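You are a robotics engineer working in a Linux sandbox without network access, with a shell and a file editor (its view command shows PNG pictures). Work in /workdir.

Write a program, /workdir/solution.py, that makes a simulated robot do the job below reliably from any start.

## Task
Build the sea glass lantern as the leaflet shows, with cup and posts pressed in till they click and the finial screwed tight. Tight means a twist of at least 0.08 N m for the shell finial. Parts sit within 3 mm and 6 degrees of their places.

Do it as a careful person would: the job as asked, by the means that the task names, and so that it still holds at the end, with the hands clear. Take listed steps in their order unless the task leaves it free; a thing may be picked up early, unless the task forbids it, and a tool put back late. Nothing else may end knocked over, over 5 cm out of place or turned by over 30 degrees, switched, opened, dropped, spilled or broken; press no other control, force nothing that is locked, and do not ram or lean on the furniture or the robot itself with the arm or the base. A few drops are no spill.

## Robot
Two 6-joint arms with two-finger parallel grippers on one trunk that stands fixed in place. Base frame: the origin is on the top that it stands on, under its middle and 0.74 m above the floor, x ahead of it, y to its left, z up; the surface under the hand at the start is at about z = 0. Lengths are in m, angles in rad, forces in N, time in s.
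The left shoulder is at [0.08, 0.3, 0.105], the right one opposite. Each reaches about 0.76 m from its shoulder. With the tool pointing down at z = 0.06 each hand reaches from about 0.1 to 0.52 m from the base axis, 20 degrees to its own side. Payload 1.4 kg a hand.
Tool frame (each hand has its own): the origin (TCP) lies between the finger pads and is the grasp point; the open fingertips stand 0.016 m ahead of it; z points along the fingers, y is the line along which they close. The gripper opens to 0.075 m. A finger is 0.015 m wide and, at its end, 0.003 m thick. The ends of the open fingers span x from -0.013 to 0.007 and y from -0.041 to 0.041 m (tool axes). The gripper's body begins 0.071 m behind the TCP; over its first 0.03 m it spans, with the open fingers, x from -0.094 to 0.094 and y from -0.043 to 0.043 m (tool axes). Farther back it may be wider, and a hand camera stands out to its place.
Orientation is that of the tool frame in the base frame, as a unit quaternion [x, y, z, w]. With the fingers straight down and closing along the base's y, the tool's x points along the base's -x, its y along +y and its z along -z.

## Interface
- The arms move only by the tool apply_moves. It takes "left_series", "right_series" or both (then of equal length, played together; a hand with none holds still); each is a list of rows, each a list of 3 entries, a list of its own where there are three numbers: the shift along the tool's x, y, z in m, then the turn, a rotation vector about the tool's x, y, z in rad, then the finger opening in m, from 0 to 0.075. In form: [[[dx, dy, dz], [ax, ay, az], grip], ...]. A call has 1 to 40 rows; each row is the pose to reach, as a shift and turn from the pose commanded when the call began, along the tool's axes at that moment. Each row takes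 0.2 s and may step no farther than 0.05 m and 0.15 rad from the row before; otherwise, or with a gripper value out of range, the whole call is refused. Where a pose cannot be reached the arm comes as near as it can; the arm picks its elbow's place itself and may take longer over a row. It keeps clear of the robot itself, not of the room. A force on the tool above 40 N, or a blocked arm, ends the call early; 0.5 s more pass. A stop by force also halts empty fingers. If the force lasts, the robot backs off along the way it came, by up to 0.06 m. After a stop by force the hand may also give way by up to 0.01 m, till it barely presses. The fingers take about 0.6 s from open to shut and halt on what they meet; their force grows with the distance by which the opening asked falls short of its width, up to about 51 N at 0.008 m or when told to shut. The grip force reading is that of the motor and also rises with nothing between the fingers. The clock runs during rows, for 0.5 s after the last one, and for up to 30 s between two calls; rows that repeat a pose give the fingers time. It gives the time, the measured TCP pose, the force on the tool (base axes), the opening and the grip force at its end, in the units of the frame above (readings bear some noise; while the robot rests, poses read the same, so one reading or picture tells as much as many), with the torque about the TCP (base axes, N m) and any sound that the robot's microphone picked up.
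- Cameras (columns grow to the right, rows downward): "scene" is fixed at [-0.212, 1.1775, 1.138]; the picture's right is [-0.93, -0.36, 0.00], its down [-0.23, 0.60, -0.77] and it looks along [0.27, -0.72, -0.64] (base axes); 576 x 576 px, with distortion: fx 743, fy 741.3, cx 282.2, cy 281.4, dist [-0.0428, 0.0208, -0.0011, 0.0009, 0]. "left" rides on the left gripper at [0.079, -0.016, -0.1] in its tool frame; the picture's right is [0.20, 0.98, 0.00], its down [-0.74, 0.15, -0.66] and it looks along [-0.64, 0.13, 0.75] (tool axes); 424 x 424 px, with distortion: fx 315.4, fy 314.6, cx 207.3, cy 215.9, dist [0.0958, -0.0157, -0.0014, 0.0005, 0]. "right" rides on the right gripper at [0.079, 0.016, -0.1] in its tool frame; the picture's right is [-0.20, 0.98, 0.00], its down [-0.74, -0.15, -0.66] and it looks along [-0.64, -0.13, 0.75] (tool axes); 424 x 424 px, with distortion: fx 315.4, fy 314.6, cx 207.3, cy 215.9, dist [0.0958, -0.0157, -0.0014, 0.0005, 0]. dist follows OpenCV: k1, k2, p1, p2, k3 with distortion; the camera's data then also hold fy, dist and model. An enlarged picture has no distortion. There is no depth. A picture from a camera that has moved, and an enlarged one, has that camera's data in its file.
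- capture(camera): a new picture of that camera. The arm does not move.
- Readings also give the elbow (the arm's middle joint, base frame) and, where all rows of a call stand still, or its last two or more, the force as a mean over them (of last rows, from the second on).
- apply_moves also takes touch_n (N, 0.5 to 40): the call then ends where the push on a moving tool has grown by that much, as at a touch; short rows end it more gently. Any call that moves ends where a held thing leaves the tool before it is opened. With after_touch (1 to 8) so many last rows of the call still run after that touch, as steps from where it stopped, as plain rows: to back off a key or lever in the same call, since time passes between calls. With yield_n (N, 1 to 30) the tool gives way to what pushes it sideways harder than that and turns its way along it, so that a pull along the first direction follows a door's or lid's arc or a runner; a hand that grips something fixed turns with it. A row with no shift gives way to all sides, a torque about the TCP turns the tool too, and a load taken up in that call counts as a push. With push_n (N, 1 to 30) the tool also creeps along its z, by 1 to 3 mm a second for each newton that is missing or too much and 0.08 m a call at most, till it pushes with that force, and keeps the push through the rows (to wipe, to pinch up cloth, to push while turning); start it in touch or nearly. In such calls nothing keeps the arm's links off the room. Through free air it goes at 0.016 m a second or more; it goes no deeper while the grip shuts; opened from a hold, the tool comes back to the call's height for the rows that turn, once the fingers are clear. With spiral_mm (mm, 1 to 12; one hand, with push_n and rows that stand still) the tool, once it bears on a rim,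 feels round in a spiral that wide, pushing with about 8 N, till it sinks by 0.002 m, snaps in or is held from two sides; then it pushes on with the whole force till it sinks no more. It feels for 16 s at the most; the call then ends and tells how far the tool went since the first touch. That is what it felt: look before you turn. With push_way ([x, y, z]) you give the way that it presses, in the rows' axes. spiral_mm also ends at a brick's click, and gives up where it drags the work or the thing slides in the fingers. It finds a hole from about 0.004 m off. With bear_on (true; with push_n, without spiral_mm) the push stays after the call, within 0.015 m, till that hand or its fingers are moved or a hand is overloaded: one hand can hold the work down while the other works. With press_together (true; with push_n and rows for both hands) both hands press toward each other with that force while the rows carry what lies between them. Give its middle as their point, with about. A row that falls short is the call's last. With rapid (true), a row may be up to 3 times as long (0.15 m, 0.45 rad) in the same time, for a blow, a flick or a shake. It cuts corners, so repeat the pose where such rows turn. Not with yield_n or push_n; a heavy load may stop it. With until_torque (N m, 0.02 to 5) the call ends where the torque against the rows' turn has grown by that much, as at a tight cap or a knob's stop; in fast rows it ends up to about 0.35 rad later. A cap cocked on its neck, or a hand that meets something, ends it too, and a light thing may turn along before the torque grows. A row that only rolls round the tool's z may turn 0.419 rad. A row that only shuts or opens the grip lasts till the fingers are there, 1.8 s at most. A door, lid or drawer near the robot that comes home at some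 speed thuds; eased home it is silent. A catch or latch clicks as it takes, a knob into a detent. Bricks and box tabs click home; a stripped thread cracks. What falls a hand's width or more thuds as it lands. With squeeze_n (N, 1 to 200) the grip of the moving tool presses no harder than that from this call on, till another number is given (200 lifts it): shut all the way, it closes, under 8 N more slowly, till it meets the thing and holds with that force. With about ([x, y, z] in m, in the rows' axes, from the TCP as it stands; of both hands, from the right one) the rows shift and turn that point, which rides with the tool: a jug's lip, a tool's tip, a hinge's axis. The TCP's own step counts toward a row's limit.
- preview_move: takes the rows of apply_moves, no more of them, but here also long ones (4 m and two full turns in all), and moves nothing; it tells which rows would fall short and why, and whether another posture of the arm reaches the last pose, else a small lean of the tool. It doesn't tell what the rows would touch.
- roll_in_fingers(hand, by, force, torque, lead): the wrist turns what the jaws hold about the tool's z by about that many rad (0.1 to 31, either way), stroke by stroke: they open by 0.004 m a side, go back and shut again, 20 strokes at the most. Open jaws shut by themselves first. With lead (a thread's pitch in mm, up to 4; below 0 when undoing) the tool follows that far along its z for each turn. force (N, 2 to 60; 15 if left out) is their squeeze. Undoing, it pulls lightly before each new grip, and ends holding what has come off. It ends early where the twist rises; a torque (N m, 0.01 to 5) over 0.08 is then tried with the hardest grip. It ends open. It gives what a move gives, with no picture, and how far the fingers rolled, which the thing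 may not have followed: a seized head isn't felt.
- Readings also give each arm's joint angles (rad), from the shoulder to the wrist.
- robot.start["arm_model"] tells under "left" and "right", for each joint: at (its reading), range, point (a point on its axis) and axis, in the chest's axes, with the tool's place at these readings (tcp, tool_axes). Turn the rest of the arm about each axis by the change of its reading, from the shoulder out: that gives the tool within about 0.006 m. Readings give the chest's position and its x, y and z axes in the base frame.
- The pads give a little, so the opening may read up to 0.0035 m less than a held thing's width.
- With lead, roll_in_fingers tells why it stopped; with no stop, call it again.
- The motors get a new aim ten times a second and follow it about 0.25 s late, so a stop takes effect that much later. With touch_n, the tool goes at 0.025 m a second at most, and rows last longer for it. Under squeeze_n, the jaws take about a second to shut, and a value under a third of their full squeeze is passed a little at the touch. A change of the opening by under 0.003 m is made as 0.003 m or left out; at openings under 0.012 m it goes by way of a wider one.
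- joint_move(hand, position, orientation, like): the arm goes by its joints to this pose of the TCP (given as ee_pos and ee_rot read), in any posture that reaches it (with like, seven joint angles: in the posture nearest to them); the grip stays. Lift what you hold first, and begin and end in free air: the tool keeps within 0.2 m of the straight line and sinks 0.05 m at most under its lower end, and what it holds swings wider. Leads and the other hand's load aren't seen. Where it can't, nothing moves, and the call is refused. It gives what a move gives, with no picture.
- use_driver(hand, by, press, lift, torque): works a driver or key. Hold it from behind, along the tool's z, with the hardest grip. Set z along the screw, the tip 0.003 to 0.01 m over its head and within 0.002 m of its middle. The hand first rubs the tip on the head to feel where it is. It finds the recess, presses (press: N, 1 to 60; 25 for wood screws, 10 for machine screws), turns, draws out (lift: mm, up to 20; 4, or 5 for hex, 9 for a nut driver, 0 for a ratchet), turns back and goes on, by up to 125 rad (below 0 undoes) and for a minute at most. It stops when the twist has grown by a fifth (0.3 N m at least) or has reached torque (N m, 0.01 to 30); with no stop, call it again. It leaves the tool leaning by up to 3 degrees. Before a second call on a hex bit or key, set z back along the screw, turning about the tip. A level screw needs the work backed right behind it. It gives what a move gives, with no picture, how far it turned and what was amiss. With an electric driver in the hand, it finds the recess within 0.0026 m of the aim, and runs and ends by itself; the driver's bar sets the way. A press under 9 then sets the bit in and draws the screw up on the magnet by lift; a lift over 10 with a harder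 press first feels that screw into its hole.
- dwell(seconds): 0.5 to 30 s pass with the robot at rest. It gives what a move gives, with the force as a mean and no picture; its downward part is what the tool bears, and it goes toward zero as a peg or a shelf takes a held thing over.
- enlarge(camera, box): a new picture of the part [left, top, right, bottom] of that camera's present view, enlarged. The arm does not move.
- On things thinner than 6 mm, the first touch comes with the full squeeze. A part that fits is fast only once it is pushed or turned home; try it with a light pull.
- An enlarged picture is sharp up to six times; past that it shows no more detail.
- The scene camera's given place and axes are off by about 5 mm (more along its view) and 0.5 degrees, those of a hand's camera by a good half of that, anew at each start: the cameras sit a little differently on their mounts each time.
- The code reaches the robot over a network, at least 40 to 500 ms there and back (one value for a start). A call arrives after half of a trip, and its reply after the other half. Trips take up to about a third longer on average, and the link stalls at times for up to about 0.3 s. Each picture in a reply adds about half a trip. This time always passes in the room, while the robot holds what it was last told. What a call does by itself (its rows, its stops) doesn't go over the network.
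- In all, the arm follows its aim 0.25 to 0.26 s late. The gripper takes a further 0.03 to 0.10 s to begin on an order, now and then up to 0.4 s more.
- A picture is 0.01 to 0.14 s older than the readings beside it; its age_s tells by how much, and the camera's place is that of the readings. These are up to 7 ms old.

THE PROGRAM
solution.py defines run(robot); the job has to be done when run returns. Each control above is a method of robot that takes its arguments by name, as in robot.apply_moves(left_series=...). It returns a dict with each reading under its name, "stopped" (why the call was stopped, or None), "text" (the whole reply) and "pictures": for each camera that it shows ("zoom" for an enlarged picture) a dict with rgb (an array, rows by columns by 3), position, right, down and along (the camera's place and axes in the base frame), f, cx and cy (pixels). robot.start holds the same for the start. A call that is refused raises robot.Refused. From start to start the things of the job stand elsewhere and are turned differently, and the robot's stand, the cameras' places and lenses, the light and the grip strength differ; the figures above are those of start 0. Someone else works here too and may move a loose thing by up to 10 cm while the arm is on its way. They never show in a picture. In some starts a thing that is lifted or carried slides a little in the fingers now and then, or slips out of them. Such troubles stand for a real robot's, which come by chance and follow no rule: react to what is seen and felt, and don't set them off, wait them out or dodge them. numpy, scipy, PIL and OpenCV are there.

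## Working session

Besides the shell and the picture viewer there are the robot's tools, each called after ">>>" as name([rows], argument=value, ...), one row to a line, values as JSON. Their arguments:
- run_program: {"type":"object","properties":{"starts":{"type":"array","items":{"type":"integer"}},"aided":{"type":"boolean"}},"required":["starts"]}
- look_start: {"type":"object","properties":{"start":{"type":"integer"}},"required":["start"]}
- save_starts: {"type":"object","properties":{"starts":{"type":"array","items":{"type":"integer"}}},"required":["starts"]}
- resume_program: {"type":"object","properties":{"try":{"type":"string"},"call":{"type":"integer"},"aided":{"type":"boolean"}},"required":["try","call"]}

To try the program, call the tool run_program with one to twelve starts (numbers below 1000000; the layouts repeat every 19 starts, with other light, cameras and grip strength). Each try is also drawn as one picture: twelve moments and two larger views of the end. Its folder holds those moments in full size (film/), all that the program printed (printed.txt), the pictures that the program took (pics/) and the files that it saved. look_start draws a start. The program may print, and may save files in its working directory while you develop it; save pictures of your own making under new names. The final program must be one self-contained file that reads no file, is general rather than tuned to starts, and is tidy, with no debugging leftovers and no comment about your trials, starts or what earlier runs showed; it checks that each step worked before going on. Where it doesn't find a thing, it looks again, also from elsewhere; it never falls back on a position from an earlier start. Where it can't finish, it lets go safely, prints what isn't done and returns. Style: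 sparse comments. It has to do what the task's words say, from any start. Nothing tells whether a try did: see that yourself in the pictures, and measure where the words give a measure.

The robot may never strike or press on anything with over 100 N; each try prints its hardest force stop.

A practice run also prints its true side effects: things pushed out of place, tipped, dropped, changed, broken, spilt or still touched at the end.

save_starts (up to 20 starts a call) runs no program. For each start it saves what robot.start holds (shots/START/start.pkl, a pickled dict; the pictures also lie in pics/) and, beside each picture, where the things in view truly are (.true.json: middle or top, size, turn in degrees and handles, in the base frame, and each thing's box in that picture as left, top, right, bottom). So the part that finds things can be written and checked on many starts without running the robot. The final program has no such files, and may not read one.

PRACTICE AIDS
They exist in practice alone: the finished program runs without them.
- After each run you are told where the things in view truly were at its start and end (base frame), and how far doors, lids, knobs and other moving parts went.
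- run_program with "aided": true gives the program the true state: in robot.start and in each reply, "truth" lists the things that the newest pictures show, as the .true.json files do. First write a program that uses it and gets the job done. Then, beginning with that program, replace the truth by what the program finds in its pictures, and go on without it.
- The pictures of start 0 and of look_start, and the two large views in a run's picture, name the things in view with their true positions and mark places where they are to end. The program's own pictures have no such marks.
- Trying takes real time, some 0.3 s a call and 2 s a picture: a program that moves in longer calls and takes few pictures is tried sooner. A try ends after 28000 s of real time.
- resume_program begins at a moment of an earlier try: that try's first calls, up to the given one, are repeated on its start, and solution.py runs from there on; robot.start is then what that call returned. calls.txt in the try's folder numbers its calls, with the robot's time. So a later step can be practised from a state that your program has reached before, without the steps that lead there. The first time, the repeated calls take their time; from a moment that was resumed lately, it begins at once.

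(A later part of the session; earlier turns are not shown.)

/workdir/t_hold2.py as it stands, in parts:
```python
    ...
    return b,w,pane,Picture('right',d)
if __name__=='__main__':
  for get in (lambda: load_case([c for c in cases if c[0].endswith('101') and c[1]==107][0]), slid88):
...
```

>>> run_program(starts=[119,120,121,122,123,124,125,126,127,128,129,130])

```text
start 119: the program ran to its end; ended at 1112 s after 620 calls; force stops 0; side effects: none; picture: runs/041_start119/film.png
truly, at the start (base frame, m): lantern base middle [0.248, -0.122, 0.017], turned 23.0 degrees; sea glass pane middle [0.391, -0.284, 0.057], turned -9.0 degrees; sea glass pane middle [0.378, -0.362, 0.057], turned -9.0 degrees; sea glass pane middle [0.385, -0.323, 0.057], turned -9.0 degrees; sea glass pane middle [0.372, -0.402, 0.057], turned -9.0 degrees; votive candle middle [0.351, 0.052, 0.025], turned 4.0 degrees; top frame middle [0.185, 0.19, 0.006], turned -77.0 degrees; lantern roof middle [0.211, -0.364, 0.03], turned 100.0 degrees; corner post middle [0.34, 0.293, 0.07], turned -97.0 degrees; corner post middle [0.334, 0.244, 0.07], turned -97.0 degrees; corner post middle [0.329, 0.194, 0.07], turned -97.0 degrees; corner post middle [0.323, 0.144, 0.07], turned -97.0 degrees; candle cup middle [0.442, -0.099, 0.012], turned 3.0 degrees; shell finial middle [0.222, -0.502, 0.014], turned -14.0 degrees; pane block middle [0.381, -0.343, 0.013], turned -99.0 degrees; post block middle [0.332, 0.219, 0.014], turned -97.0 degrees
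truly, at the end (base frame, m): lantern base middle [0.242, -0.058, 0.017], turned 20.0 degrees; sea glass pane middle [0.258, -0.103, 0.075], turned 20.0 degrees; sea glass pane middle [0.226, -0.013, 0.075], turned 20.0 degrees; sea glass pane middle [0.197, -0.074, 0.075], turned 110.0 degrees; top frame middle [0.242, -0.058, 0.132], turned -71.0 degrees; lantern roof middle [0.242, -0.058, 0.16], turned -162.0 degrees; corner post middle [0.304, -0.087, 0.074], turned -160.0 degrees; corner post middle [0.213, -0.119, 0.074], turned -160.0 degrees; corner post middle [0.271, 0.004, 0.074], turned -161.0 degrees; corner post middle [0.181, -0.029, 0.074], turned -160.0 degrees; shell finial middle [0.242, -0.058, 0.202], turned -112.0 degrees; post block middle [0.331, 0.219, 0.014], turned -97.0 degrees; pane block middle [0.381, -0.343, 0.013], turned -99.0 degrees; lantern leaflet middle [0.603, -0.112, 0.133], turned -88.0 degrees; thumb nut middle [0.545, 0.51, 0.008], turned 90.0 degrees

start 120: the program ran to its end; ended at 1433 s after 783 calls; force stops 0; side effects: none; picture: runs/041_start120/film.png
truly, at the start (base frame, m): lantern base middle [0.297, 0.06, 0.017], turned 152.0 degrees; sea glass pane middle [0.447, -0.183, 0.057], turned -22.0 degrees; sea glass pane middle [0.417, -0.258, 0.057], turned -22.0 degrees; sea glass pane middle [0.432, -0.221, 0.057], turned -22.0 degrees; sea glass pane middle [0.402, -0.295, 0.057], turned -22.0 degrees; votive candle middle [0.19, 0.216, 0.025], turned 116.0 degrees; top frame middle [0.21, 0.405, 0.006], turned 66.0 degrees; lantern roof middle [0.209, -0.153, 0.03], turned -172.0 degrees; corner post middle [0.415, 0.38, 0.07], turned -117.0 degrees; corner post middle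 [0.393, 0.335, 0.07], turned -117.0 degrees; corner post middle [0.37, 0.291, 0.07], turned -117.0 degrees; corner post middle [0.348, 0.246, 0.07], turned -117.0 degrees; candle cup middle [0.467, -0.041, 0.012], turned 111.0 degrees; shell finial middle [0.565, -0.286, 0.014], turned -55.0 degrees; pane block middle [0.425, -0.239, 0.013], turned -112.0 degrees; post block middle [0.381, 0.313, 0.014], turned -117.0 degrees
truly, at the end (base frame, m): lantern base middle [0.285, 0.041, 0.017], turned 111.0 degrees; sea glass pane middle [0.24, 0.025, 0.075], turned 111.0 degrees; top frame middle [0.285, 0.041, 0.132], turned -70.0 degrees; lantern roof middle [0.285, 0.041, 0.16], turned -161.0 degrees; corner post middle [0.258, -0.021, 0.074], turned -159.0 degrees; corner post middle [0.313, 0.103, 0.074], turned -159.0 degrees; corner post middle [0.223, 0.069, 0.074], turned -159.0 degrees; shell finial middle [0.285, 0.041, 0.202], turned -42.0 degrees; post block middle [0.381, 0.313, 0.014], turned -117.0 degrees; pane block middle [0.424, -0.239, 0.013], turned -112.0 degrees

start 121: the program ran to its end; ended at 1130 s after 651 calls; force stops 0; side effects: none; picture: runs/041_start121/film.png
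truly, at the start (base frame, m): lantern base middle [0.158, -0.079, 0.017], turned -10.0 degrees; sea glass pane middle [0.366, -0.308, 0.057], turned 6.0 degrees; sea glass pane middle [0.374, -0.388, 0.057], turned 6.0 degrees; sea glass pane middle [0.37, -0.348, 0.057], turned 6.0 degrees; sea glass pane middle [0.378, -0.428, 0.057], turned 6.0 degrees; votive candle middle [0.509, 0.174, 0.025], turned -62.0 degrees; top frame middle [0.187, 0.149, 0.006], turned -48.0 degrees; lantern roof middle [0.23, -0.299, 0.03], turned 10.0 degrees; corner post middle [0.393, 0.286, 0.07], turned -100.0 degrees; corner post middle [0.384, 0.237, 0.07], turned -100.0 degrees; corner post middle [0.376, 0.188, 0.07], turned -100.0 degrees; candle cup middle [0.424, 0.023, 0.012], turned 92.0 degrees; shell finial middle [0.356, -0.176, 0.014], turned -21.0 degrees; pane block middle [0.372, -0.368, 0.013], turned -84.0 degrees; post block middle [0.38, 0.212, 0.014], turned -100.0 degrees; lantern leaflet middle [0.582, -0.102, 0.133], turned -86.0 degrees
truly, at the end (base frame, m): lantern base middle [0.221, -0.055, 0.017], turned 4.0 degrees; sea glass pane middle [0.223, -0.103, 0.075], turned 3.0 degrees; sea glass pane middle [0.173, -0.058, 0.075], turned 94.0 degrees; sea glass pane middle [0.217, -0.008, 0.075], turned 4.0 degrees; sea glass pane middle [0.268, -0.052, 0.075], turned 94.0 degrees; top frame middle [0.221, -0.055, 0.132], turned -87.0 degrees; lantern roof middle [0.221, -0.055, 0.16], turned 92.0 degrees; corner post middle [0.272, -0.1, 0.074], turned -176.0 degrees; corner post middle [0.176, -0.106, 0.074], turned -176.0 degrees; corner post middle [0.265, -0.004, 0.074], turned -176.0 degrees; corner post middle [0.17, -0.01, 0.074],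 turned -176.0 degrees; shell finial middle [0.221, -0.055, 0.202], turned -117.0 degrees; pane block middle [0.372, -0.368, 0.013], turned -84.0 degrees; post block middle [0.38, 0.213, 0.014], turned -99.0 degrees; lantern leaflet middle [0.582, -0.102, 0.133], turned -86.0 degrees

start 122: the program ran to its end; ended at 1034 s after 567 calls; force stops 0; side effects: none; picture: runs/041_start122/film.png
truly, at the start (base frame, m): lantern base middle [0.335, -0.05, 0.017], turned -3.0 degrees; sea glass pane middle [0.451, -0.305, 0.057], turned -9.0 degrees; sea glass pane middle [0.438, -0.384, 0.057], turned -9.0 degrees; sea glass pane middle [0.445, -0.344, 0.057], turned -9.0 degrees; sea glass pane middle [0.432, -0.423, 0.057], turned -9.0 degrees; votive candle middle [0.481, 0.247, 0.025], turned 5.0 degrees; top frame middle [0.22, 0.228, 0.006], turned 104.0 degrees; lantern roof middle [0.292, -0.278, 0.03], turned -94.0 degrees; corner post middle [0.401, 0.293, 0.07], turned -98.0 degrees; corner post middle [0.393, 0.244, 0.07], turned -98.0 degrees; corner post middle [0.387, 0.194, 0.07], turned -98.0 degrees; candle cup middle [0.473, -0.111, 0.012], turned -20.0 degrees; shell finial middle [0.113, -0.186, 0.014], turned -25.0 degrees; pane block middle [0.441, -0.364, 0.013], turned -99.0 degrees; post block middle [0.391, 0.219, 0.014], turned -98.0 degrees; thumb nut middle [0.545, 0.51, 0.008], turned 90.0 degrees
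truly, at the end (base frame, m): lantern base middle [0.335, -0.05, 0.017], turned -3.0 degrees; sea glass pane middle [0.333, -0.098, 0.075], turned -2.0 degrees; sea glass pane middle [0.287, -0.048, 0.075], turned 87.0 degrees; sea glass pane middle [0.337, -0.002, 0.075], turned -2.0 degrees; sea glass pane middle [0.383, -0.052, 0.075], turned 87.0 degrees; top frame middle [0.335, -0.05, 0.132], turned -3.0 degrees; lantern roof middle [0.335, -0.05, 0.16], turned -94.0 degrees; corner post middle [0.381, -0.1, 0.074], turned 178.0 degrees; corner post middle [0.385, -0.004, 0.074], turned -93.0 degrees; corner post middle [0.285, -0.096, 0.074], turned 178.0 degrees; corner post middle [0.289, 0.0, 0.074], turned 178.0 degrees; shell finial middle [0.335, -0.05, 0.202], turned -88.0 degrees; post block middle [0.39, 0.219, 0.014], turned -98.0 degrees; pane block middle [0.441, -0.364, 0.013], turned -99.0 degrees; thumb nut middle [0.545, 0.51, 0.008], turned 90.0 degrees; wick bar middle [0.48, 0.58, 0.007], turned -90.0 degrees

start 123: the program ran to its end; ended at 1322 s after 681 calls; force stops 0; side effects: none; picture: runs/041_start123/film.png
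truly, at the start (base frame, m): lantern base middle [0.284, -0.199, 0.017], turned 84.0 degrees; sea glass pane middle [0.36, -0.345, 0.057], turned 0.0 degrees; sea glass pane middle [0.36, -0.425, 0.057], turned 0.0 degrees; sea glass pane middle [0.36, -0.385, 0.057], turned 0.0 degrees; sea glass pane middle [0.361, -0.465, 0.057], turned 0.0 degrees; votive candle middle [0.386, -0.028, 0.025], turned 43.0 degrees; top frame middle [0.228, 0.206, 0.006], turned 30.0 degrees; lantern roof middle [0.206, -0.368, 0.03], turned 113.0 degrees; corner post middle [0.424, 0.238, 0.07], turned -106.0 degrees; corner post middle [0.41, 0.19, 0.07], turned -106.0 degrees; corner post middle [0.396, 0.142, 0.07], turned -106.0 degrees; corner post middle [0.382, 0.094, 0.07], turned -106.0 degrees; candle cup middle [0.27, -0.016, 0.012], turned 174.0 degrees; shell finial middle [0.603, -0.475, 0.014], turned -172.0 degrees; post block middle [0.403, 0.166, 0.014], turned -106.0 degrees; pane block middle [0.36, -0.405, 0.013], turned -90.0 degrees
truly, at the end (base frame, m): lantern base middle [0.283, -0.157, 0.017], turned 88.0 degrees; sea glass pane middle [0.281, -0.205, 0.075], turned -2.0 degrees; sea glass pane middle [0.331, -0.16, 0.075], turned 88.0 degrees; sea glass pane middle [0.284, -0.109, 0.075], turned -2.0 degrees; sea glass pane middle [0.235, -0.156, 0.075], turned 88.0 degrees; top frame middle [0.283, -0.157, 0.132], turned -3.0 degrees; lantern roof middle [0.283, -0.157, 0.16], turned 177.0 degrees; corner post middle [0.233, -0.204, 0.074], turned 178.0 degrees; corner post middle [0.329, -0.207, 0.074], turned 178.0 degrees; corner post middle [0.333, -0.111, 0.074], turned 179.0 degrees; corner post middle [0.237, -0.108, 0.074], turned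 178.0 degrees; shell finial middle [0.283, -0.157, 0.202], turned -122.0 degrees; pane block middle [0.36, -0.405, 0.013], turned -90.0 degrees; post block middle [0.402, 0.166, 0.014], turned -106.0 degrees

start 124: the program ran to its end; ended at 1059 s after 574 calls; force stops 0; side effects: none; picture: runs/041_start124/film.png
truly, at the start (base frame, m): lantern base middle [0.343, 0.023, 0.017], turned -111.0 degrees; sea glass pane middle [0.434, -0.21, 0.057], turned -7.0 degrees; sea glass pane middle [0.424, -0.289, 0.057], turned -7.0 degrees; sea glass pane middle [0.429, -0.249, 0.057], turned -7.0 degrees; sea glass pane middle [0.419, -0.329, 0.057], turned -7.0 degrees; votive candle middle [0.471, 0.128, 0.025], turned 10.0 degrees; top frame middle [0.239, 0.359, 0.006], turned -97.0 degrees; lantern roof middle [0.143, -0.078, 0.03], turned -60.0 degrees; corner post middle [0.392, 0.329, 0.07], turned -87.0 degrees; corner post middle [0.395, 0.279, 0.07], turned -87.0 degrees; corner post middle [0.398, 0.229, 0.07], turned -87.0 degrees; corner post middle [0.401, 0.179, 0.07], turned -87.0 degrees; candle cup middle [0.392, -0.116, 0.012], turned 112.0 degrees; shell finial middle [0.261, -0.224, 0.014], turned -81.0 degrees; pane block middle [0.426, -0.269, 0.013], turned -97.0 degrees; post block middle [0.396, 0.254, 0.014], turned -87.0 degrees
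truly, at the end (base frame, m): lantern base middle [0.334, 0.03, 0.017], turned -82.0 degrees; sea glass pane middle [0.34, -0.018, 0.075], turned 8.0 degrees; sea glass pane middle [0.286, 0.023, 0.075], turned 98.0 degrees; sea glass pane middle [0.327, 0.077, 0.075], turned 8.0 degrees; sea glass pane middle [0.381, 0.036, 0.075], turned 98.0 degrees; top frame middle [0.334, 0.03, 0.132], turned 97.0 degrees; lantern roof middle [0.334, 0.03, 0.16], turned -84.0 degrees; corner post middle [0.279, 0.071, 0.074], turned -172.0 degrees; corner post middle [0.293, -0.024, 0.074], turned -172.0 degrees; corner post middle [0.388, -0.011, 0.074], turned -172.0 degrees; shell finial middle [0.334, 0.03, 0.202], turned -128.0 degrees; post block middle [0.396, 0.254, 0.014], turned -87.0 degrees; pane block middle [0.427, -0.269, 0.013], turned -97.0 degrees

start 125: the program ran to its end; ended at 955 s after 534 calls; force stops 0; side effects: none; picture: runs/041_start125/film.png
truly, at the start (base frame, m): lantern base middle [0.366, 0.029, 0.017], turned 91.0 degrees; sea glass pane middle [0.446, -0.186, 0.057], turned -15.0 degrees; sea glass pane middle [0.425, -0.263, 0.057], turned -15.0 degrees; sea glass pane middle [0.436, -0.224, 0.057], turned -15.0 degrees; sea glass pane middle [0.415, -0.302, 0.057], turned -15.0 degrees; votive candle middle [0.275, 0.2, 0.025], turned 70.0 degrees; top frame middle [0.216, 0.369, 0.006], turned -140.0 degrees; lantern roof middle [0.214, -0.364, 0.03], turned 103.0 degrees; corner post middle [0.419, 0.366, 0.07], turned -84.0 degrees; corner post middle [0.425, 0.316, 0.07], turned -84.0 degrees; corner post middle [0.43, 0.267, 0.07], turned -84.0 degrees; corner post middle [0.435, 0.217,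 0.07], turned -84.0 degrees; candle cup middle [0.274, -0.145, 0.012], turned -91.0 degrees; shell finial middle [0.131, -0.24, 0.014], turned 164.0 degrees; post block middle [0.427, 0.292, 0.014], turned -84.0 degrees; pane block middle [0.43, -0.244, 0.013], turned -105.0 degrees
truly, at the end (base frame, m): lantern base middle [0.366, 0.029, 0.017], turned 91.0 degrees; sea glass pane middle [0.367, -0.019, 0.075], turned 1.0 degrees; sea glass pane middle [0.414, 0.03, 0.075], turned 91.0 degrees; sea glass pane middle [0.365, 0.077, 0.075], turned 1.0 degrees; sea glass pane middle [0.318, 0.027, 0.075], turned 91.0 degrees; votive candle middle [0.367, 0.028, 0.062], turned 57.0 degrees; top frame middle [0.366, 0.029, 0.132], turned 90.0 degrees; lantern roof middle [0.366, 0.029, 0.16], turned -91.0 degrees; corner post middle [0.318, 0.076, 0.074], turned -89.0 degrees; corner post middle [0.319, -0.02, 0.074], turned -178.0 degrees; corner post middle [0.415, -0.018, 0.074], turned -89.0 degrees; shell finial middle [0.366, 0.029, 0.202], turned -67.0 degrees; post block middle [0.427, 0.291, 0.014], turned -84.0 degrees; pane block middle [0.43, -0.244, 0.013], turned -105.0 degrees

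start 126: the program ran to its end; ended at 1141 s after 637 calls; force stops 0; side effects: none; picture: runs/041_start126/film.png
truly, at the start (base frame, m): lantern base middle [0.381, -0.127, 0.017], turned 169.0 degrees; sea glass pane middle [0.448, -0.296, 0.057], turned -17.0 degrees; sea glass pane middle [0.425, -0.373, 0.057], turned -17.0 degrees; sea glass pane middle [0.436, -0.335, 0.057], turned -17.0 degrees; sea glass pane middle [0.414, -0.411, 0.057], turned -17.0 degrees; votive candle middle [0.546, 0.243, 0.025], turned -154.0 degrees; top frame middle [0.261, 0.264, 0.006], turned -137.0 degrees; lantern roof middle [0.192, -0.197, 0.03], turned 81.0 degrees; corner post middle [0.404, 0.284, 0.07], turned -92.0 degrees; corner post middle [0.403, 0.234, 0.07], turned -92.0 degrees; corner post middle [0.401, 0.184, 0.07], turned -92.0 degrees; corner post middle [0.399, 0.134, 0.07], turned -92.0 degrees; candle cup middle [0.203, -0.01, 0.012], turned -116.0 degrees; shell finial middle [0.296, -0.374, 0.014], turned 127.0 degrees; pane block middle [0.431, -0.354, 0.013], turned -107.0 degrees; post block middle [0.402, 0.209, 0.014], turned -92.0 degrees
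truly, at the end (base frame, m): lantern base middle [0.341, -0.045, 0.017], turned 179.0 degrees; sea glass pane middle [0.342, 0.003, 0.075], turned -1.0 degrees; sea glass pane middle [0.292, -0.045, 0.075], turned 89.0 degrees; top frame middle [0.341, -0.045, 0.132], turned 88.0 degrees; lantern roof middle [0.341, -0.045, 0.16], turned 87.0 degrees; corner post middle [0.294, 0.004, 0.074], turned 180.0 degrees; corner post middle [0.292, -0.092, 0.074], turned 179.0 degrees; corner post middle [0.39, 0.002, 0.074], turned -91.0 degrees; shell finial middle [0.341, -0.045, 0.202], turned -138.0 degrees; pane block middle [0.431, -0.354, 0.013], turned -107.0 degrees; post block middle [0.402, 0.209, 0.014], turned -92.0 degrees; lantern leaflet middle [0.619, -0.09, 0.133], turned -90.0 degrees; thumb nut middle [0.545, 0.51, 0.008], turned 90.0 degrees; wick bar middle [0.48, 0.58, 0.007], turned -90.0 degrees

start 127: the program ran to its end; ended at 1140 s after 615 calls; force stops 0; side effects: none; picture: runs/041_start127/film.png
truly, at the start (base frame, m): lantern base middle [0.371, 0.022, 0.017], turned -55.0 degrees; sea glass pane middle [0.319, -0.143, 0.057], turned 6.0 degrees; sea glass pane middle [0.327, -0.223, 0.057], turned 6.0 degrees; sea glass pane middle [0.323, -0.183, 0.057], turned 6.0 degrees; sea glass pane middle [0.331, -0.262, 0.057], turned 6.0 degrees; votive candle middle [0.115, 0.092, 0.025], turned 175.0 degrees; top frame middle [0.209, 0.384, 0.006], turned 63.0 degrees; lantern roof middle [0.111, -0.102, 0.03], turned -6.0 degrees; corner post middle [0.416, 0.372, 0.07], turned -75.0 degrees; corner post middle [0.429, 0.323, 0.07], turned -75.0 degrees; corner post middle [0.442, 0.275, 0.07],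 turned -75.0 degrees; corner post middle [0.455, 0.227, 0.07], turned -75.0 degrees; candle cup middle [0.222, 0.234, 0.012], turned -8.0 degrees; shell finial middle [0.57, -0.289, 0.014], turned 170.0 degrees; post block middle [0.436, 0.299, 0.014], turned -75.0 degrees; pane block middle [0.325, -0.203, 0.013], turned -84.0 degrees
truly, at the end (base frame, m): lantern base middle [0.293, 0.012, 0.017], turned -82.0 degrees; sea glass pane middle [0.245, 0.005, 0.075], turned 98.0 degrees; top frame middle [0.293, 0.012, 0.132], turned -83.0 degrees; lantern roof middle [0.293, 0.012, 0.16], turned 6.0 degrees; corner post middle [0.239, 0.053, 0.074], turned -172.0 degrees; corner post middle [0.251, -0.042, 0.074], turned -172.0 degrees; corner post middle [0.334, 0.066, 0.074], turned -172.0 degrees; shell finial middle [0.293, 0.012, 0.202], turned -63.0 degrees; pane block middle [0.325, -0.203, 0.013], turned -84.0 degrees; post block middle [0.436, 0.299, 0.014], turned -75.0 degrees

start 128: the program ran to its end; ended at 1064 s after 565 calls; force stops 0; side effects: none; picture: runs/041_start128/film.png
truly, at the start (base frame, m): lantern base middle [0.347, -0.046, 0.017], turned 172.0 degrees; sea glass pane middle [0.414, -0.268, 0.057], turned 4.0 degrees; sea glass pane middle [0.42, -0.348, 0.057], turned 4.0 degrees; sea glass pane middle [0.417, -0.308, 0.057], turned 4.0 degrees; sea glass pane middle [0.423, -0.388, 0.057], turned 4.0 degrees; votive candle middle [0.158, -0.087, 0.025], turned 90.0 degrees; top frame middle [0.258, 0.209, 0.006], turned 37.0 degrees; lantern roof middle [0.268, -0.262, 0.03], turned 148.0 degrees; corner post middle [0.452, 0.269, 0.07], turned -101.0 degrees; corner post middle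 [0.443, 0.22, 0.07], turned -101.0 degrees; corner post middle [0.433, 0.171, 0.07], turned -101.0 degrees; corner post middle [0.424, 0.122, 0.07], turned -101.0 degrees; candle cup middle [0.203, 0.355, 0.012], turned -117.0 degrees; shell finial middle [0.549, -0.371, 0.014], turned -45.0 degrees; pane block middle [0.418, -0.328, 0.013], turned -86.0 degrees; post block middle [0.438, 0.195, 0.014], turned -101.0 degrees
truly, at the end (base frame, m): lantern base middle [0.347, -0.046, 0.017], turned 172.0 degrees; sea glass pane middle [0.341, -0.093, 0.075], turned -7.0 degrees; sea glass pane middle [0.394, -0.052, 0.075], turned 82.0 degrees; sea glass pane middle [0.3, -0.039, 0.075], turned 82.0 degrees; top frame middle [0.347, -0.045, 0.132], turned 82.0 degrees; lantern roof middle [0.347, -0.045, 0.16], turned -99.0 degrees; corner post middle [0.388, -0.099, 0.074], turned -98.0 degrees; corner post middle [0.293, -0.087, 0.074], turned 171.0 degrees; corner post middle [0.401, -0.004, 0.074], turned -97.0 degrees; corner post middle [0.306, 0.008, 0.074], turned -98.0 degrees; shell finial middle [0.347, -0.045, 0.202], turned -128.0 degrees; pane block middle [0.418, -0.328, 0.013], turned -86.0 degrees; post block middle [0.438, 0.195, 0.014], turned -101.0 degrees; thumb nut middle [0.545, 0.51, 0.008], turned 90.0 degrees; wick bar middle [0.48, 0.58, 0.007], turned -90.0 degrees

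start 129: the program ran to its end; ended at 1200 s after 622 calls; force stops 0; side effects: none; picture: runs/041_start129/film.png
truly, at the start (base frame, m): lantern base middle [0.323, -0.076, 0.017], turned 84.0 degrees; sea glass pane middle [0.449, -0.291, 0.057], turned -4.0 degrees; sea glass pane middle [0.444, -0.371, 0.057], turned -4.0 degrees; sea glass pane middle [0.447, -0.331, 0.057], turned -4.0 degrees; sea glass pane middle [0.442, -0.411, 0.057], turned -4.0 degrees; votive candle middle [0.32, 0.169, 0.025], turned -72.0 degrees; top frame middle [0.204, 0.224, 0.006], turned 99.0 degrees; lantern roof middle [0.203, -0.238, 0.03], turned 163.0 degrees; corner post middle [0.411, 0.28, 0.07], turned -91.0 degrees; corner post middle [0.41, 0.23, 0.07], turned -91.0 degrees; corner post middle [0.409, 0.18, 0.07], turned -91.0 degrees; corner post middle [0.409, 0.13, 0.07], turned -91.0 degrees; candle cup middle [0.529, 0.202, 0.012], turned 173.0 degrees; pane block middle [0.445, -0.351, 0.013], turned -94.0 degrees; post block middle [0.41, 0.205, 0.014], turned -91.0 degrees; thumb nut middle [0.545, 0.51, 0.008], turned 90.0 degrees
truly, at the end (base frame, m): lantern base middle [0.323, -0.076, 0.017], turned 84.0 degrees; sea glass pane middle [0.317, -0.124, 0.075], turned -6.0 degrees; sea glass pane middle [0.275, -0.071, 0.075], turned 84.0 degrees; sea glass pane middle [0.327, -0.028, 0.075], turned -6.0 degrees; sea glass pane middle [0.37, -0.08, 0.075], turned 84.0 degrees; top frame middle [0.323, -0.076, 0.132], turned -6.0 degrees; lantern roof middle [0.323, -0.076, 0.16], turned -97.0 degrees; corner post middle [0.366, -0.128, 0.074], turned 174.0 degrees; corner post middle [0.375, -0.033, 0.074], turned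 -96.0 degrees; corner post middle [0.27, -0.119, 0.074], turned 174.0 degrees; corner post middle [0.28, -0.023, 0.074], turned 174.0 degrees; shell finial middle [0.323, -0.076, 0.202], turned -63.0 degrees; post block middle [0.41, 0.205, 0.014], turned -91.0 degrees; pane block middle [0.445, -0.351, 0.013], turned -94.0 degrees; thumb nut middle [0.545, 0.51, 0.008], turned 90.0 degrees; wick bar middle [0.48, 0.58, 0.007], turned -90.0 degrees

start 130: the program ran to its end; ended at 1148 s after 539 calls; force stops 0; side effects: none; picture: runs/041_start130/film.png
truly, at the start (base frame, m): lantern base middle [0.257, 0.028, 0.017], turned -75.0 degrees; sea glass pane middle [0.417, -0.204, 0.057], turned 5.0 degrees; sea glass pane middle [0.425, -0.284, 0.057], turned 5.0 degrees; sea glass pane middle [0.421, -0.244, 0.057], turned 5.0 degrees; sea glass pane middle [0.428, -0.324, 0.057], turned 5.0 degrees; votive candle middle [0.055, 0.102, 0.025], turned -48.0 degrees; top frame middle [0.213, 0.377, 0.006], turned -3.0 degrees; lantern roof middle [0.237, -0.212, 0.03], turned 68.0 degrees; corner post middle [0.429, 0.369, 0.07], turned -74.0 degrees; corner post middle [0.443, 0.321, 0.07], turned -74.0 degrees; corner post middle [0.456, 0.272, 0.07], turned -74.0 degrees; corner post middle [0.47, 0.224, 0.07], turned -74.0 degrees; candle cup middle [0.417, 0.076, 0.012], turned -69.0 degrees; shell finial middle [0.174, -0.363, 0.014], turned -157.0 degrees; pane block middle [0.423, -0.264, 0.013], turned -85.0 degrees; post block middle [0.449, 0.297, 0.014], turned -74.0 degrees
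truly, at the end (base frame, m): lantern base middle [0.257, 0.028, 0.017], turned -75.0 degrees; sea glass pane middle [0.245, 0.074, 0.075], turned 15.0 degrees; sea glass pane middle [0.269, -0.019, 0.075], turned 15.0 degrees; sea glass pane middle [0.303, 0.04, 0.075], turned 105.0 degrees; top frame middle [0.257, 0.028, 0.132], turned -166.0 degrees; lantern roof middle [0.257, 0.028, 0.16], turned 13.0 degrees; corner post middle [0.223, -0.031, 0.074], turned -165.0 degrees; corner post middle [0.198, 0.062, 0.074], turned -165.0 degrees; corner post middle [0.291, 0.086, 0.074], turned -165.0 degrees; corner post middle [0.316, -0.006, 0.074], turned -165.0 degrees; shell finial middle [0.257, 0.028, 0.202], turned -59.0 degrees; pane block middle [0.423, -0.264, 0.013], turned -85.0 degrees; post block middle [0.449, 0.297, 0.014], turned -74.0 degrees
```

```bash
cd /workdir && ls runs/041_start120 && ls runs/041_start120/pics | wc -l && ls runs/041_start120/film && head -5 runs/041_start120/calls.txt | cut -c1-300 && tail -12 runs/041_start120/calls.txt | cut -c1-300; cat runs/041_start*/printed.txt | head; cat endpics.py; cat src/j_screw.py
```

```text
calls.txt
film
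film.png
pics
printed.txt
solution.py
578
00_0s.png
01_61s.png
02_105s.png
03_175s.png
04_272s.png
05_379s.png
06_580s.png
07_755s.png
08_875s.png
09_1024s.png
10_1202s.png
11_1433s.png
1 1.1 s apply_moves
2 3.8 s apply_moves
3 6.0 s apply_moves
4 8.7 s apply_moves
5 9.0 s capture
772 1411.8 s apply_moves
773 1414.4 s apply_moves
774 1416.1 s apply_moves
775 1417.5 s apply_moves
776 1419.2 s apply_moves
777 1422.0 s apply_moves
778 1423.7 s apply_moves
779 1425.0 s apply_moves
780 1426.3 s apply_moves
781 1428.6 s apply_moves
782 1431.8 s apply_moves
783 1432.7 s joint_move
import sys, glob, cv2, numpy as np
run, size = sys.argv[1], int(sys.argv[2]) if len(sys.argv) > 2 else 380
cols = int(sys.argv[3]) if len(sys.argv) > 3 else 4
ims = []
for d in sorted(glob.glob(f'runs/{run}_start*'), key=lambda d: int(d.split('start')[-1])):
    f = sorted(glob.glob(d + '/pics/*.png'), key=lambda f: int(f.split('/')[-1].split('_')[0]))[-1]
    im = cv2.resize(cv2.imread(f), (size, size), interpolation=cv2.INTER_AREA)
    cv2.putText(im, d.split('start')[-1], (4, 18), 0, 0.6, (0, 255, 255), 2)
    ims.append(im)
while len(ims) % cols: ims.append(np.zeros_like(ims[0]))
cv2.imwrite('pics/v.png', np.vstack([np.hstack(ims[k:k + cols]) for k in range(0, len(ims), cols)]))


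# ---------------------------------------------------------------- screwing the finial on

THREAD_START = 0.0062
STROKE_GRASP = pinch(0, math.pi / 4, (0, 0, 0.017)) @ flat_pose(0, 0, -0.008)
STROKE_OPENING = 0.048
# Twice the twist that is asked for, since it is only reckoned from the motors.
TIGHT = 2 * 0.08


class Screwer(Fitter):
    """Turns the finial in strokes about the stud, since the hand cannot point straight down at that height."""

    def circling(self, hand, seat, tool, turns, rise):
        return self.world.arm(hand).reach(shifted(self.place(seat), rise * UP) @ pose(R=axis_turn(2, turns)) @ tool)

    def longest_stroke(self, hand, finial, seat, tool, rise):
        """The longest clockwise run of turns about the stud that the arm can follow."""
        turns = np.arange(540, -180, -4) * DEGREE
        q, room = self.circling(hand, seat, tool, turns, rise)
        free = room > 0.03
        if free.any():
            free[free] = Room(self.world, hand, STROKE_OPENING, [finial], ()).clearance(q[free]) > 0.002
        runs = [turns[list(run)] for good, run in itertools.groupby(range(len(turns)), free.__getitem__) if good]
        return max(runs, key=len, default=())

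    def start_thread(self, finial):
        """Set the finial on the stud, turn it till the thread has it, and let go."""
        world, rig = self.world, self.rig
        seat = self.fetch(finial)
        hand = finial.parent
        for attempt in range(5):
            turns = self.longest_stroke(hand, finial, seat, inverse(world.local(finial)), THREAD_START)
            if len(turns) < 6:
                raise Failed('the arm has no room to turn the finial')
            seat, turns = Seat(seat.host, seat.local @ flat_pose(0, 0, 0, turns[0])), turns - turns[0]
            self.go(hand, world.arm(hand).solve(self.over(finial, seat, 0.022)),
                    self.circling(hand, seat, inverse(world.local(finial)), turns[::4], 0.0)[0])
            self.sight_in(finial, seat, 0.05)
            if attempt == 1:
                self.call_observer(finial, seat)
            self.aim_at(finial, seat, 0.0003 * attempt)
            for rise in (0.007, 0.003):
                rig.creep(hand, self.over(finial, seat, rise))
            tool = inverse(world.local(finial))
            if self.on_stud(finial, seat) or self.lifts_roof(finial, seat):
                self.make_way(hand, self.circling(hand, seat, tool, turns[::4], 0.0)[0])
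                rig.follow(hand, self.circling(hand, seat, tool, turns, 0.0025)[0], 0.7)
                turned = Seat(seat.host, seat.local @ flat_pose(0, 0, 0, turns[-1]))
                if self.on_stud(finial, turned) or self.lifts_roof(finial, turned):
                    rig.creep(hand, self.over(finial, turned, THREAD_START))
                    world.put(finial, inverse(world.pose(self.base)) @ shifted(self.place(turned), THREAD_START * UP),
                              spread(0.0005, 0.001, 1, 0), self.base)
                    finial.seated = True
                    rig.set_grip(hand, STROKE_OPENING)
                    rig.follow(hand, self.circling(hand, seat, tool, turns[:len(turns) // 2:-1], THREAD_START)[0])
                    return self.withdraw(hand, STROKE_OPENING)
                rig.follow(hand, self.circling(hand, seat, tool, turns[::-1], THREAD_START)[0], 0.7)
            self.lift(hand, 0.018)
        raise Failed('the finial would not go onto its stud')

    def on_stud(self, finial, seat):
        self.world.doubt(finial, SLIDING, np.eye(4))
        with contextlib.suppress(Astray):
            self.sight_in(finial, seat)
            offset = self.offset(finial, seat)
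            return offset[2] < THREAD_START + 0.001 and np.linalg.norm(offset[:2]) < 0.002 and np.linalg.norm(offset[3:5]) < 5 * DEGREE
        return False

    def lifts_roof(self, finial, seat):
        """Raise the finial by less than the roof's depth in the frame. If the thread has it, the roof comes along and is set back."""
        world, hand, roof = self.world, finial.parent, seat.host
        lowered, local = self.over(finial, seat, 0.003), world.local(roof)
        self.rig.creep(hand, self.over(finial, seat, THREAD_START + 0.0055))
        world.doubt(roof, spread(0.001, 0.005, 2, 1))
        with contextlib.suppress(Astray):
            self.sight_in(finial, seat)
        caught = self.offset(finial, seat)[2] < THREAD_START + 0.0025
        note('   lifts roof', caught, self.offset(finial, seat) * 1000)  # DEBUG
        if caught:
            self.rig.creep(hand, lowered)
        world.put(roof, local, seat_play(roof), roof.parent)
        return caught

    def height(self, hand, finial, seat):
        """How far the finial is seen to stand above the roof."""
        self.world.doubt(finial, spread(0.0005, 0.001, 0.5, 0))
        if not any(self.look(camera, self.world.family(self.base), points=self.corners([finial]), margin=0.02)[0] for camera in (hand, 'scene')):
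            self.withdraw(hand, STROKE_OPENING)
            raise Astray(finial)
        note('   height', self.offset(finial, seat) * 1000)  # DEBUG
        return self.offset(finial, seat)[2]

    def stroke(self, hand, finial, seat, turns, rise, squeeze, **options):
        """Grip (unless squeeze is 0), turn through the turns and open. Gives the twist at the end, and whether the turn was stopped early."""
        world, rig = self.world, self.rig
        before = wrap(yaw_of(inverse(self.place(seat)) @ world.pose(hand) @ inverse(STROKE_GRASP)) - turns[0])
        rig.follow(hand, self.circling(hand, seat, STROKE_GRASP, turns[0] + np.linspace(before, 0, 30), rise)[0])
        if squeeze and not 0.023 < rig.set_grip(hand, 0.0, squeeze_n=squeeze) < 0.031:
            self.withdraw(hand, STROKE_OPENING)
            raise Astray(finial)
        cut = rig.follow(hand, self.circling(hand, seat, STROKE_GRASP, turns, rise - 0.0015)[0], **options)
        lever = world.pose(hand)[:3, 3] - self.place(seat)[:3, 3]
        twist = (rig.reply[hand + '_ft_torque'] + np.cross(lever, rig.reply[hand + '_force']))[2]
        note('   stroke', squeeze, 'twist %.2f' % twist, rig.reply[hand + '_ft_torque'], rig.reply[hand + '_force'], rig.reply[hand + '_grasp_force'], cut and cut[:80])  # DEBUG
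        rig.set_grip(hand, STROKE_OPENING)
        return twist, bool(cut)

    def screw(self, finial):
        """Screw the finial down, then tighten it with a grip that is just firm enough."""
        world, seat = self.world, Seat(self.known('roof')[0], SEATS['finial'][1][0])
        strokes = {hand: self.longest_stroke(hand, finial, seat, STROKE_GRASP, 0.0) for hand in HANDS}
        hand, turns = max(strokes.items(), key=lambda item: len(item[1]))
        if len(turns) < 6:
            raise Failed('no arm has room to turn the finial')
        middle, rise, squeeze = turns[len(turns) // 2 - 2:][:4], max(self.offset(finial, seat)[2], 0), 17
        tool = shifted(self.place(seat), rise * UP) @ flat_pose(0, 0, 0, middle[0]) @ STROKE_GRASP
        note('screw', hand, 'stroke %.0f' % (np.ptp(turns) / DEGREE))  # DEBUG
        self.rig.grip[hand] = STROKE_OPENING
        self.go(hand, world.arm(hand).solve(backed_off(tool, 0.05)), self.circling(hand, seat, STROKE_GRASP, turns[::4], 0.0)[0])
        rise = max(self.height(hand, finial, seat), 0)
        self.rig.slide(hand, shifted(self.place(seat), rise * UP) @ flat_pose(0, 0, 0, middle[0]) @ STROKE_GRASP)
        for count in range(int(10 * 2 * math.pi / np.ptp(turns))):
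            twist, stopped = self.stroke(hand, finial, seat, turns, rise, 13, until_torque=0.12)
            if stopped or twist > 0.12 or count % 3 == 2:
                rise = max(self.height(hand, finial, seat), 0)
            if rise < 0.0013 and (stopped or twist > 0.12):
                idle, *twists = [self.stroke(hand, finial, seat, middle, rise, grip)[0] for grip in (0, squeeze, squeeze)]
                if min(twists) - max(idle, 0) > TIGHT:
                    return self.withdraw(hand, STROKE_OPENING)
                squeeze = min(squeeze + 3, 26)
        self.withdraw(hand, STROKE_OPENING)
        raise Failed('the finial did not come tight')
```

```bash
cd /workdir && ls runs/041_start120/pics | head -12; cat runs/041_start120/pics/$(ls runs/041_start120/pics | grep json | sed -n 150p); echo; for s in 119 120 121 122 123 124 125 126 127 128 129 130; do echo -n "$s: "; grep capture runs/041_start$s/calls.txt | awk '{printf "%d ", $2}' | cut -c1-330; echo; done; grep -n "def picture" -A28 src/f_rig.py
```

```text
000_left.json
000_left.png
000_right.json
000_right.png
000_scene.json
000_scene.png
006_scene.json
006_scene.png
007_zoom.json
007_zoom.png
008_zoom.json
008_zoom.png
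{"position": [0.2466, -0.3143, 0.3582], "right": [-0.6557, -0.5465, -0.521], "down": [-0.7051, 0.69, 0.1637], "along": [0.27, 0.4746, -0.8378], "f": 315.4, "cx": 207.3, "cy": 215.9, "fy": 314.6, "dist": [0.0958, -0.0157, -0.0014, 0.0005, 0], "model": "radial", "age_s": 0.027}
119: 9 23 24 35 41 42 43 47 48 61 61 74 82 91 96 102 113 117 127 137 142 153 164 175 181 183 217 259 361 399 440 440 484 540 582 587 587 621 637 640 657 671 675 

120: 9 24 35 43 47 56 68 77 81 86 91 99 104 109 144 153 165 183 229 379 426 488 580 592 595 597 600 603 605 607 609 612 614 617 619 622 625 627 630 633 635 637 640 643 646 648 651 653 655 657 660 662 665 667 669 672 675 677 680 683 686 689 691 694 704 714 716 718 738 783 794 798 809 819 823 829 836 841 844 855 865 868 875 883 887 891

121: 9 19 19 30 36 36 45 45 50 54 68 78 79 85 85 85 92 95 99 105 114 114 115 117 118 120 121 130 131 141 141 151 151 199 237 276 309 347 385 418 425 465 501 505 507 550 594 634 647 651 

122: 9 9 21 30 36 45 56 64 69 80 84 87 93 110 156 160 231 269 307 359 408 451 501 501 547 550 566 579 582 

123: 10 26 38 48 58 71 81 91 95 98 104 109 115 126 131 134 171 213 257 301 349 458 567 575 575 629 638 638 694 751 755 756 796 798 812 817 839 852 857 861 

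124: 9 23 32 38 39 48 49 55 55 67 68 77 80 85 90 95 101 106 107 115 116 119 119 122 167 216 295 332 366 409 456 463 464 512 563 563 616 620 644 658 661 

125: 9 21 22 30 39 48 48 52 52 53 62 62 72 72 84 92 98 105 122 169 199 234 272 309 348 399 405 455 502 551 571 588 591 594 

126: 9 19 28 33 37 48 61 72 78 85 91 98 104 111 122 132 138 140 177 204 213 216 242 277 317 361 422 488 538 587 592 593 643 696 720 736 742 746 

127: 9 24 35 43 52 55 61 65 70 75 81 91 94 143 148 159 209 253 290 330 370 409 452 503 556 609 661 686 698 702 

128: 9 21 30 34 43 48 52 64 73 77 86 91 95 100 106 110 129 170 282 324 385 393 393 441 445 445 486 491 493 537 594 598 617 634 638 

129: 10 22 34 40 49 62 74 79 89 102 103 109 116 127 153 199 241 285 322 370 450 530 583 635 692 695 722 739 743 

130: 10 28 29 30 41 51 61 65 69 81 91 96 106 111 116 120 125 148 195 286 332 396 457 521 577 635 693 697 716 731 735 

135:    def picture(self, camera, points=None, margin=0.01):
136-        """A new picture: the whole view, or an enlargement that just holds the points."""
137-        lens, data = self.lenses[camera], None
138-        if points is not None:
139-            eye = self.world.pose(self.world.cameras[camera])
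140-            pixels = np.clip(lens.pixels(eye, points), 0, lens.size - 1)
141-            pad = margin * lens.f / np.linalg.norm(np.mean(points, 0) - eye[:3, 3])
142-            half = max(np.ptp(pixels, axis=0).max() / 2 + pad, lens.size[0] / 12)
143-            if half < 0.42 * lens.size[0]:
144-                middle = np.clip((pixels.min(0) + pixels.max(0)) / 2, half, lens.size - half)
145-                data = self.robot.enlarge(camera=camera, box=np.r_[middle - half, middle + half].tolist())['pictures']['zoom']
146-        if data is None:
147-            data = self.robot.capture(camera=camera)['pictures'][camera]
148-        picture = Picture(camera, data)
149-        trace_picture(self, picture, data)  # DEBUG
150-        return picture
```

View /workdir/runs/041_start120/film.png

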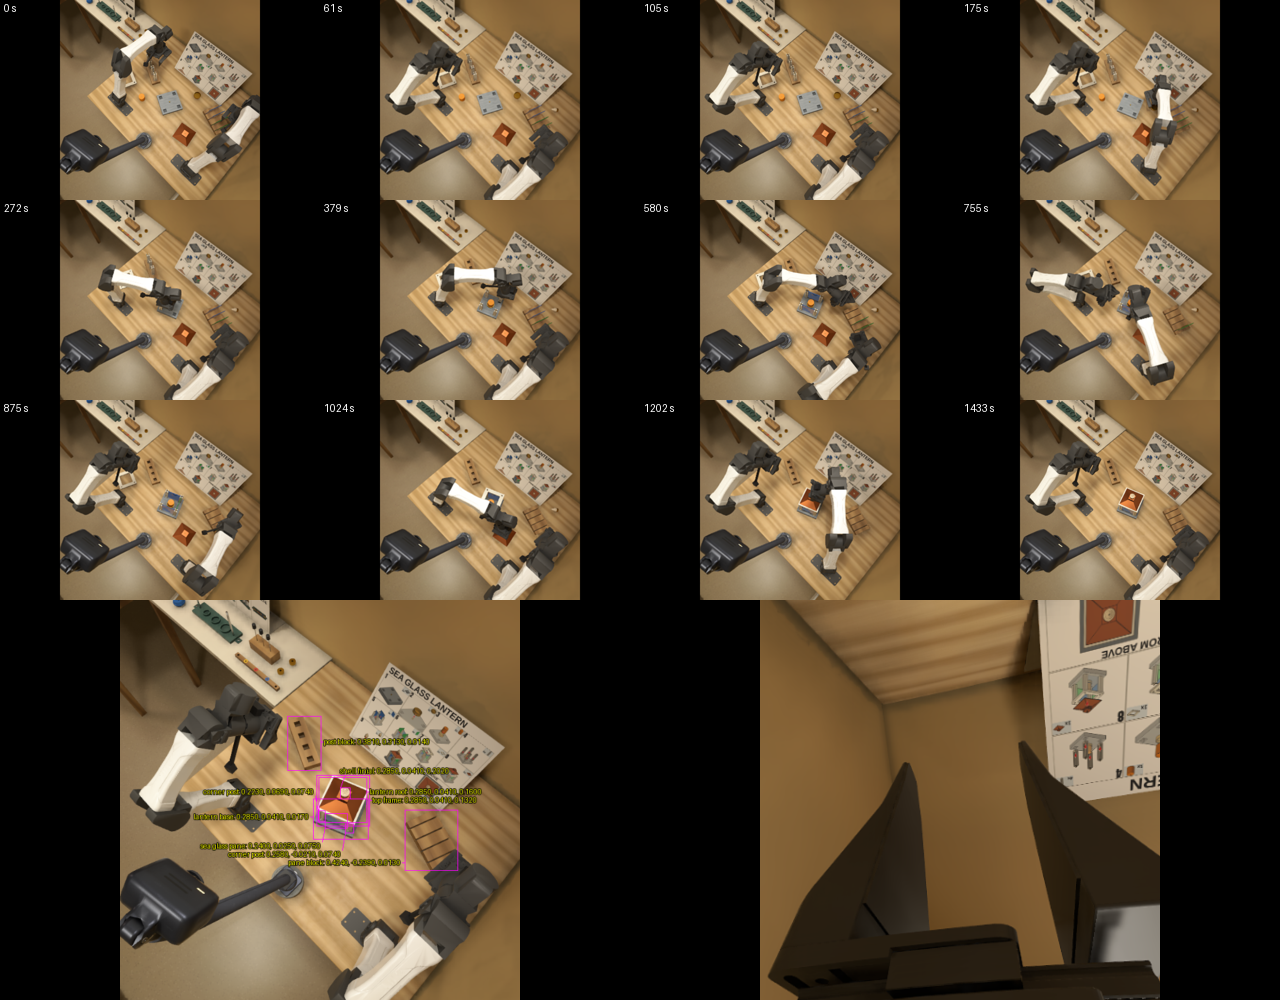

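```bash
cd /workdir && cat > pv.py <<'EOF'
"""python3 pv.py RUN COLS SIZE t0 t1 [step]: the program's pictures between two robot times"""
import sys, glob, cv2, numpy as np
run, cols, size, t0, t1 = sys.argv[1], int(sys.argv[2]), int(sys.argv[3]), float(sys.argv[4]), float(sys.argv[5])
step = int(sys.argv[6]) if len(sys.argv) > 6 else 1
d = 'runs/' + run
times = {int(l.split()[0]): float(l.split()[1]) for l in open(d + '/calls.txt')}
fs = sorted(glob.glob(d + '/pics/*.png'), key=lambda f: int(f.split('/')[-1].split('_')[0]))
print(len(fs), fs[-1], max(times))
ims = []
for f in fs:
    n = int(f.split('/')[-1].split('_')[0])
    if t0 <= times.get(n, -1) <= t1:
        im = cv2.resize(cv2.imread(f), (size, size), interpolation=cv2.INTER_AREA)
        cv2.putText(im, '%d %s %.0fs' % (n, f.split('_')[-1][:-4], times[n]), (2, 12), 0, 0.4, (0, 255, 255), 1)
        ims.append(im)
ims = ims[::step]
print(len(ims))
while len(ims) % cols: ims.append(np.zeros_like(ims[0]))
cv2.imwrite('pics/v.png', np.vstack([np.hstack(ims[k:k + cols]) for k in range(0, len(ims), cols)]))
EOF
python3 pv.py 041_start120 7 200 540 625; awk '$2>=540 && $2<=625' runs/041_start120/calls.txt | awk '{printf "%s:%s ", $1, substr($4,1,3)}'
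```

```text
289 runs/041_start120/pics/823_zoom.png 783
14
329:app 330:app 331:enl 332:enl 333:app 334:enl 335:app 336:enl 337:app 338:app 339:app 340:app 341:app 342:app 343:app 344:app 345:joi 346:enl 347:app 348:joi 349:enl 350:app 351:enl 352:cap 353:enl 354:enl 355:enl 356:app 357:app 358:cap 359:app 360:cap 361:app 362:cap 363:app 364:cap 365:app 366:cap 367:app 368:cap 369:app 370:cap 371:app 372:cap 373:app 374:cap 375:app 376:cap 377:app 378:cap 379:app 380:cap 381:app 382:cap 383:app 
```

View /workdir/pics/v.png

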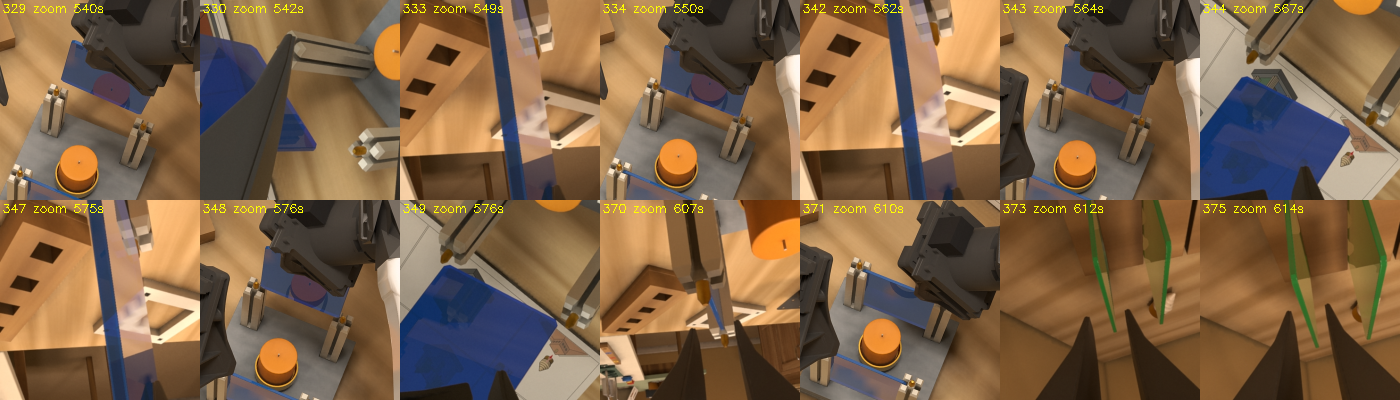

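```bash
cd /workdir && cat > pv.py <<'EOF'
"""python3 pv.py RUN COLS SIZE t0 t1 [step]: the program's pictures between two robot times"""
import sys, glob, cv2, numpy as np
def pictures(run):
    d = 'runs/' + run
    times = [float(l.split()[1]) for l in open(d + '/calls.txt') if l.split()[3] in ('capture', 'enlarge')]
    fs = sorted(glob.glob(d + '/pics/*.png'), key=lambda f: int(f.split('/')[-1].split('_')[0]))[3:]
    assert len(fs) == len(times), (len(fs), len(times))
    return list(zip(times, fs))
def sheet(ims, cols):
    while len(ims) % cols: ims.append(np.zeros_like(ims[0]))
    cv2.imwrite('pics/v.png', np.vstack([np.hstack(ims[k:k + cols]) for k in range(0, len(ims), cols)]))
if __name__ == '__main__':
    run, cols, size, t0, t1 = sys.argv[1], int(sys.argv[2]), int(sys.argv[3]), float(sys.argv[4]), float(sys.argv[5])
    step = int(sys.argv[6]) if len(sys.argv) > 6 else 1
    ims = []
    for t, f in pictures(run):
        if t0 <= t <= t1:
            im = cv2.resize(cv2.imread(f), (size, size), interpolation=cv2.INTER_AREA)
            cv2.putText(im, '%s %.0fs' % (f.split('/')[-1][:-4], t), (2, 12), 0, 0.4, (0, 255, 255), 1)
            ims.append(im)
    sheet(ims[::step], cols)
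EOF
python3 pv.py 041_start120 7 200 555 606
```

```text
(no output)
```

View /workdir/pics/v.png

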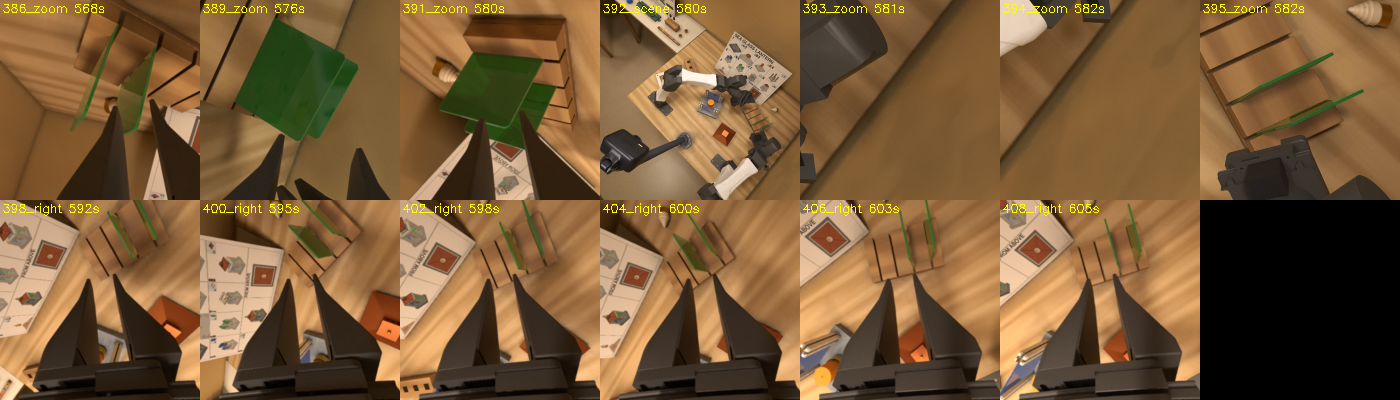

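```bash
cd /workdir && python3 - <<'EOF'
from pv import *
ps = pictures('041_start120')
sel = [(t,f) for t,f in ps if 520 <= t <= 569] + [(t,f) for t,f in ps if 694 <= t <= 900]
print(len(sel))
ims=[]
for t,f in sel[:56]:
    im = cv2.resize(cv2.imread(f), (175,175), interpolation=cv2.INTER_AREA)
    cv2.putText(im, '%s %.0fs' % (f.split('/')[-1][:-4], t), (2, 12), 0, 0.4, (0, 255, 255), 1)
    ims.append(im)
sheet(ims, 8)
EOF
```

```text
76
```

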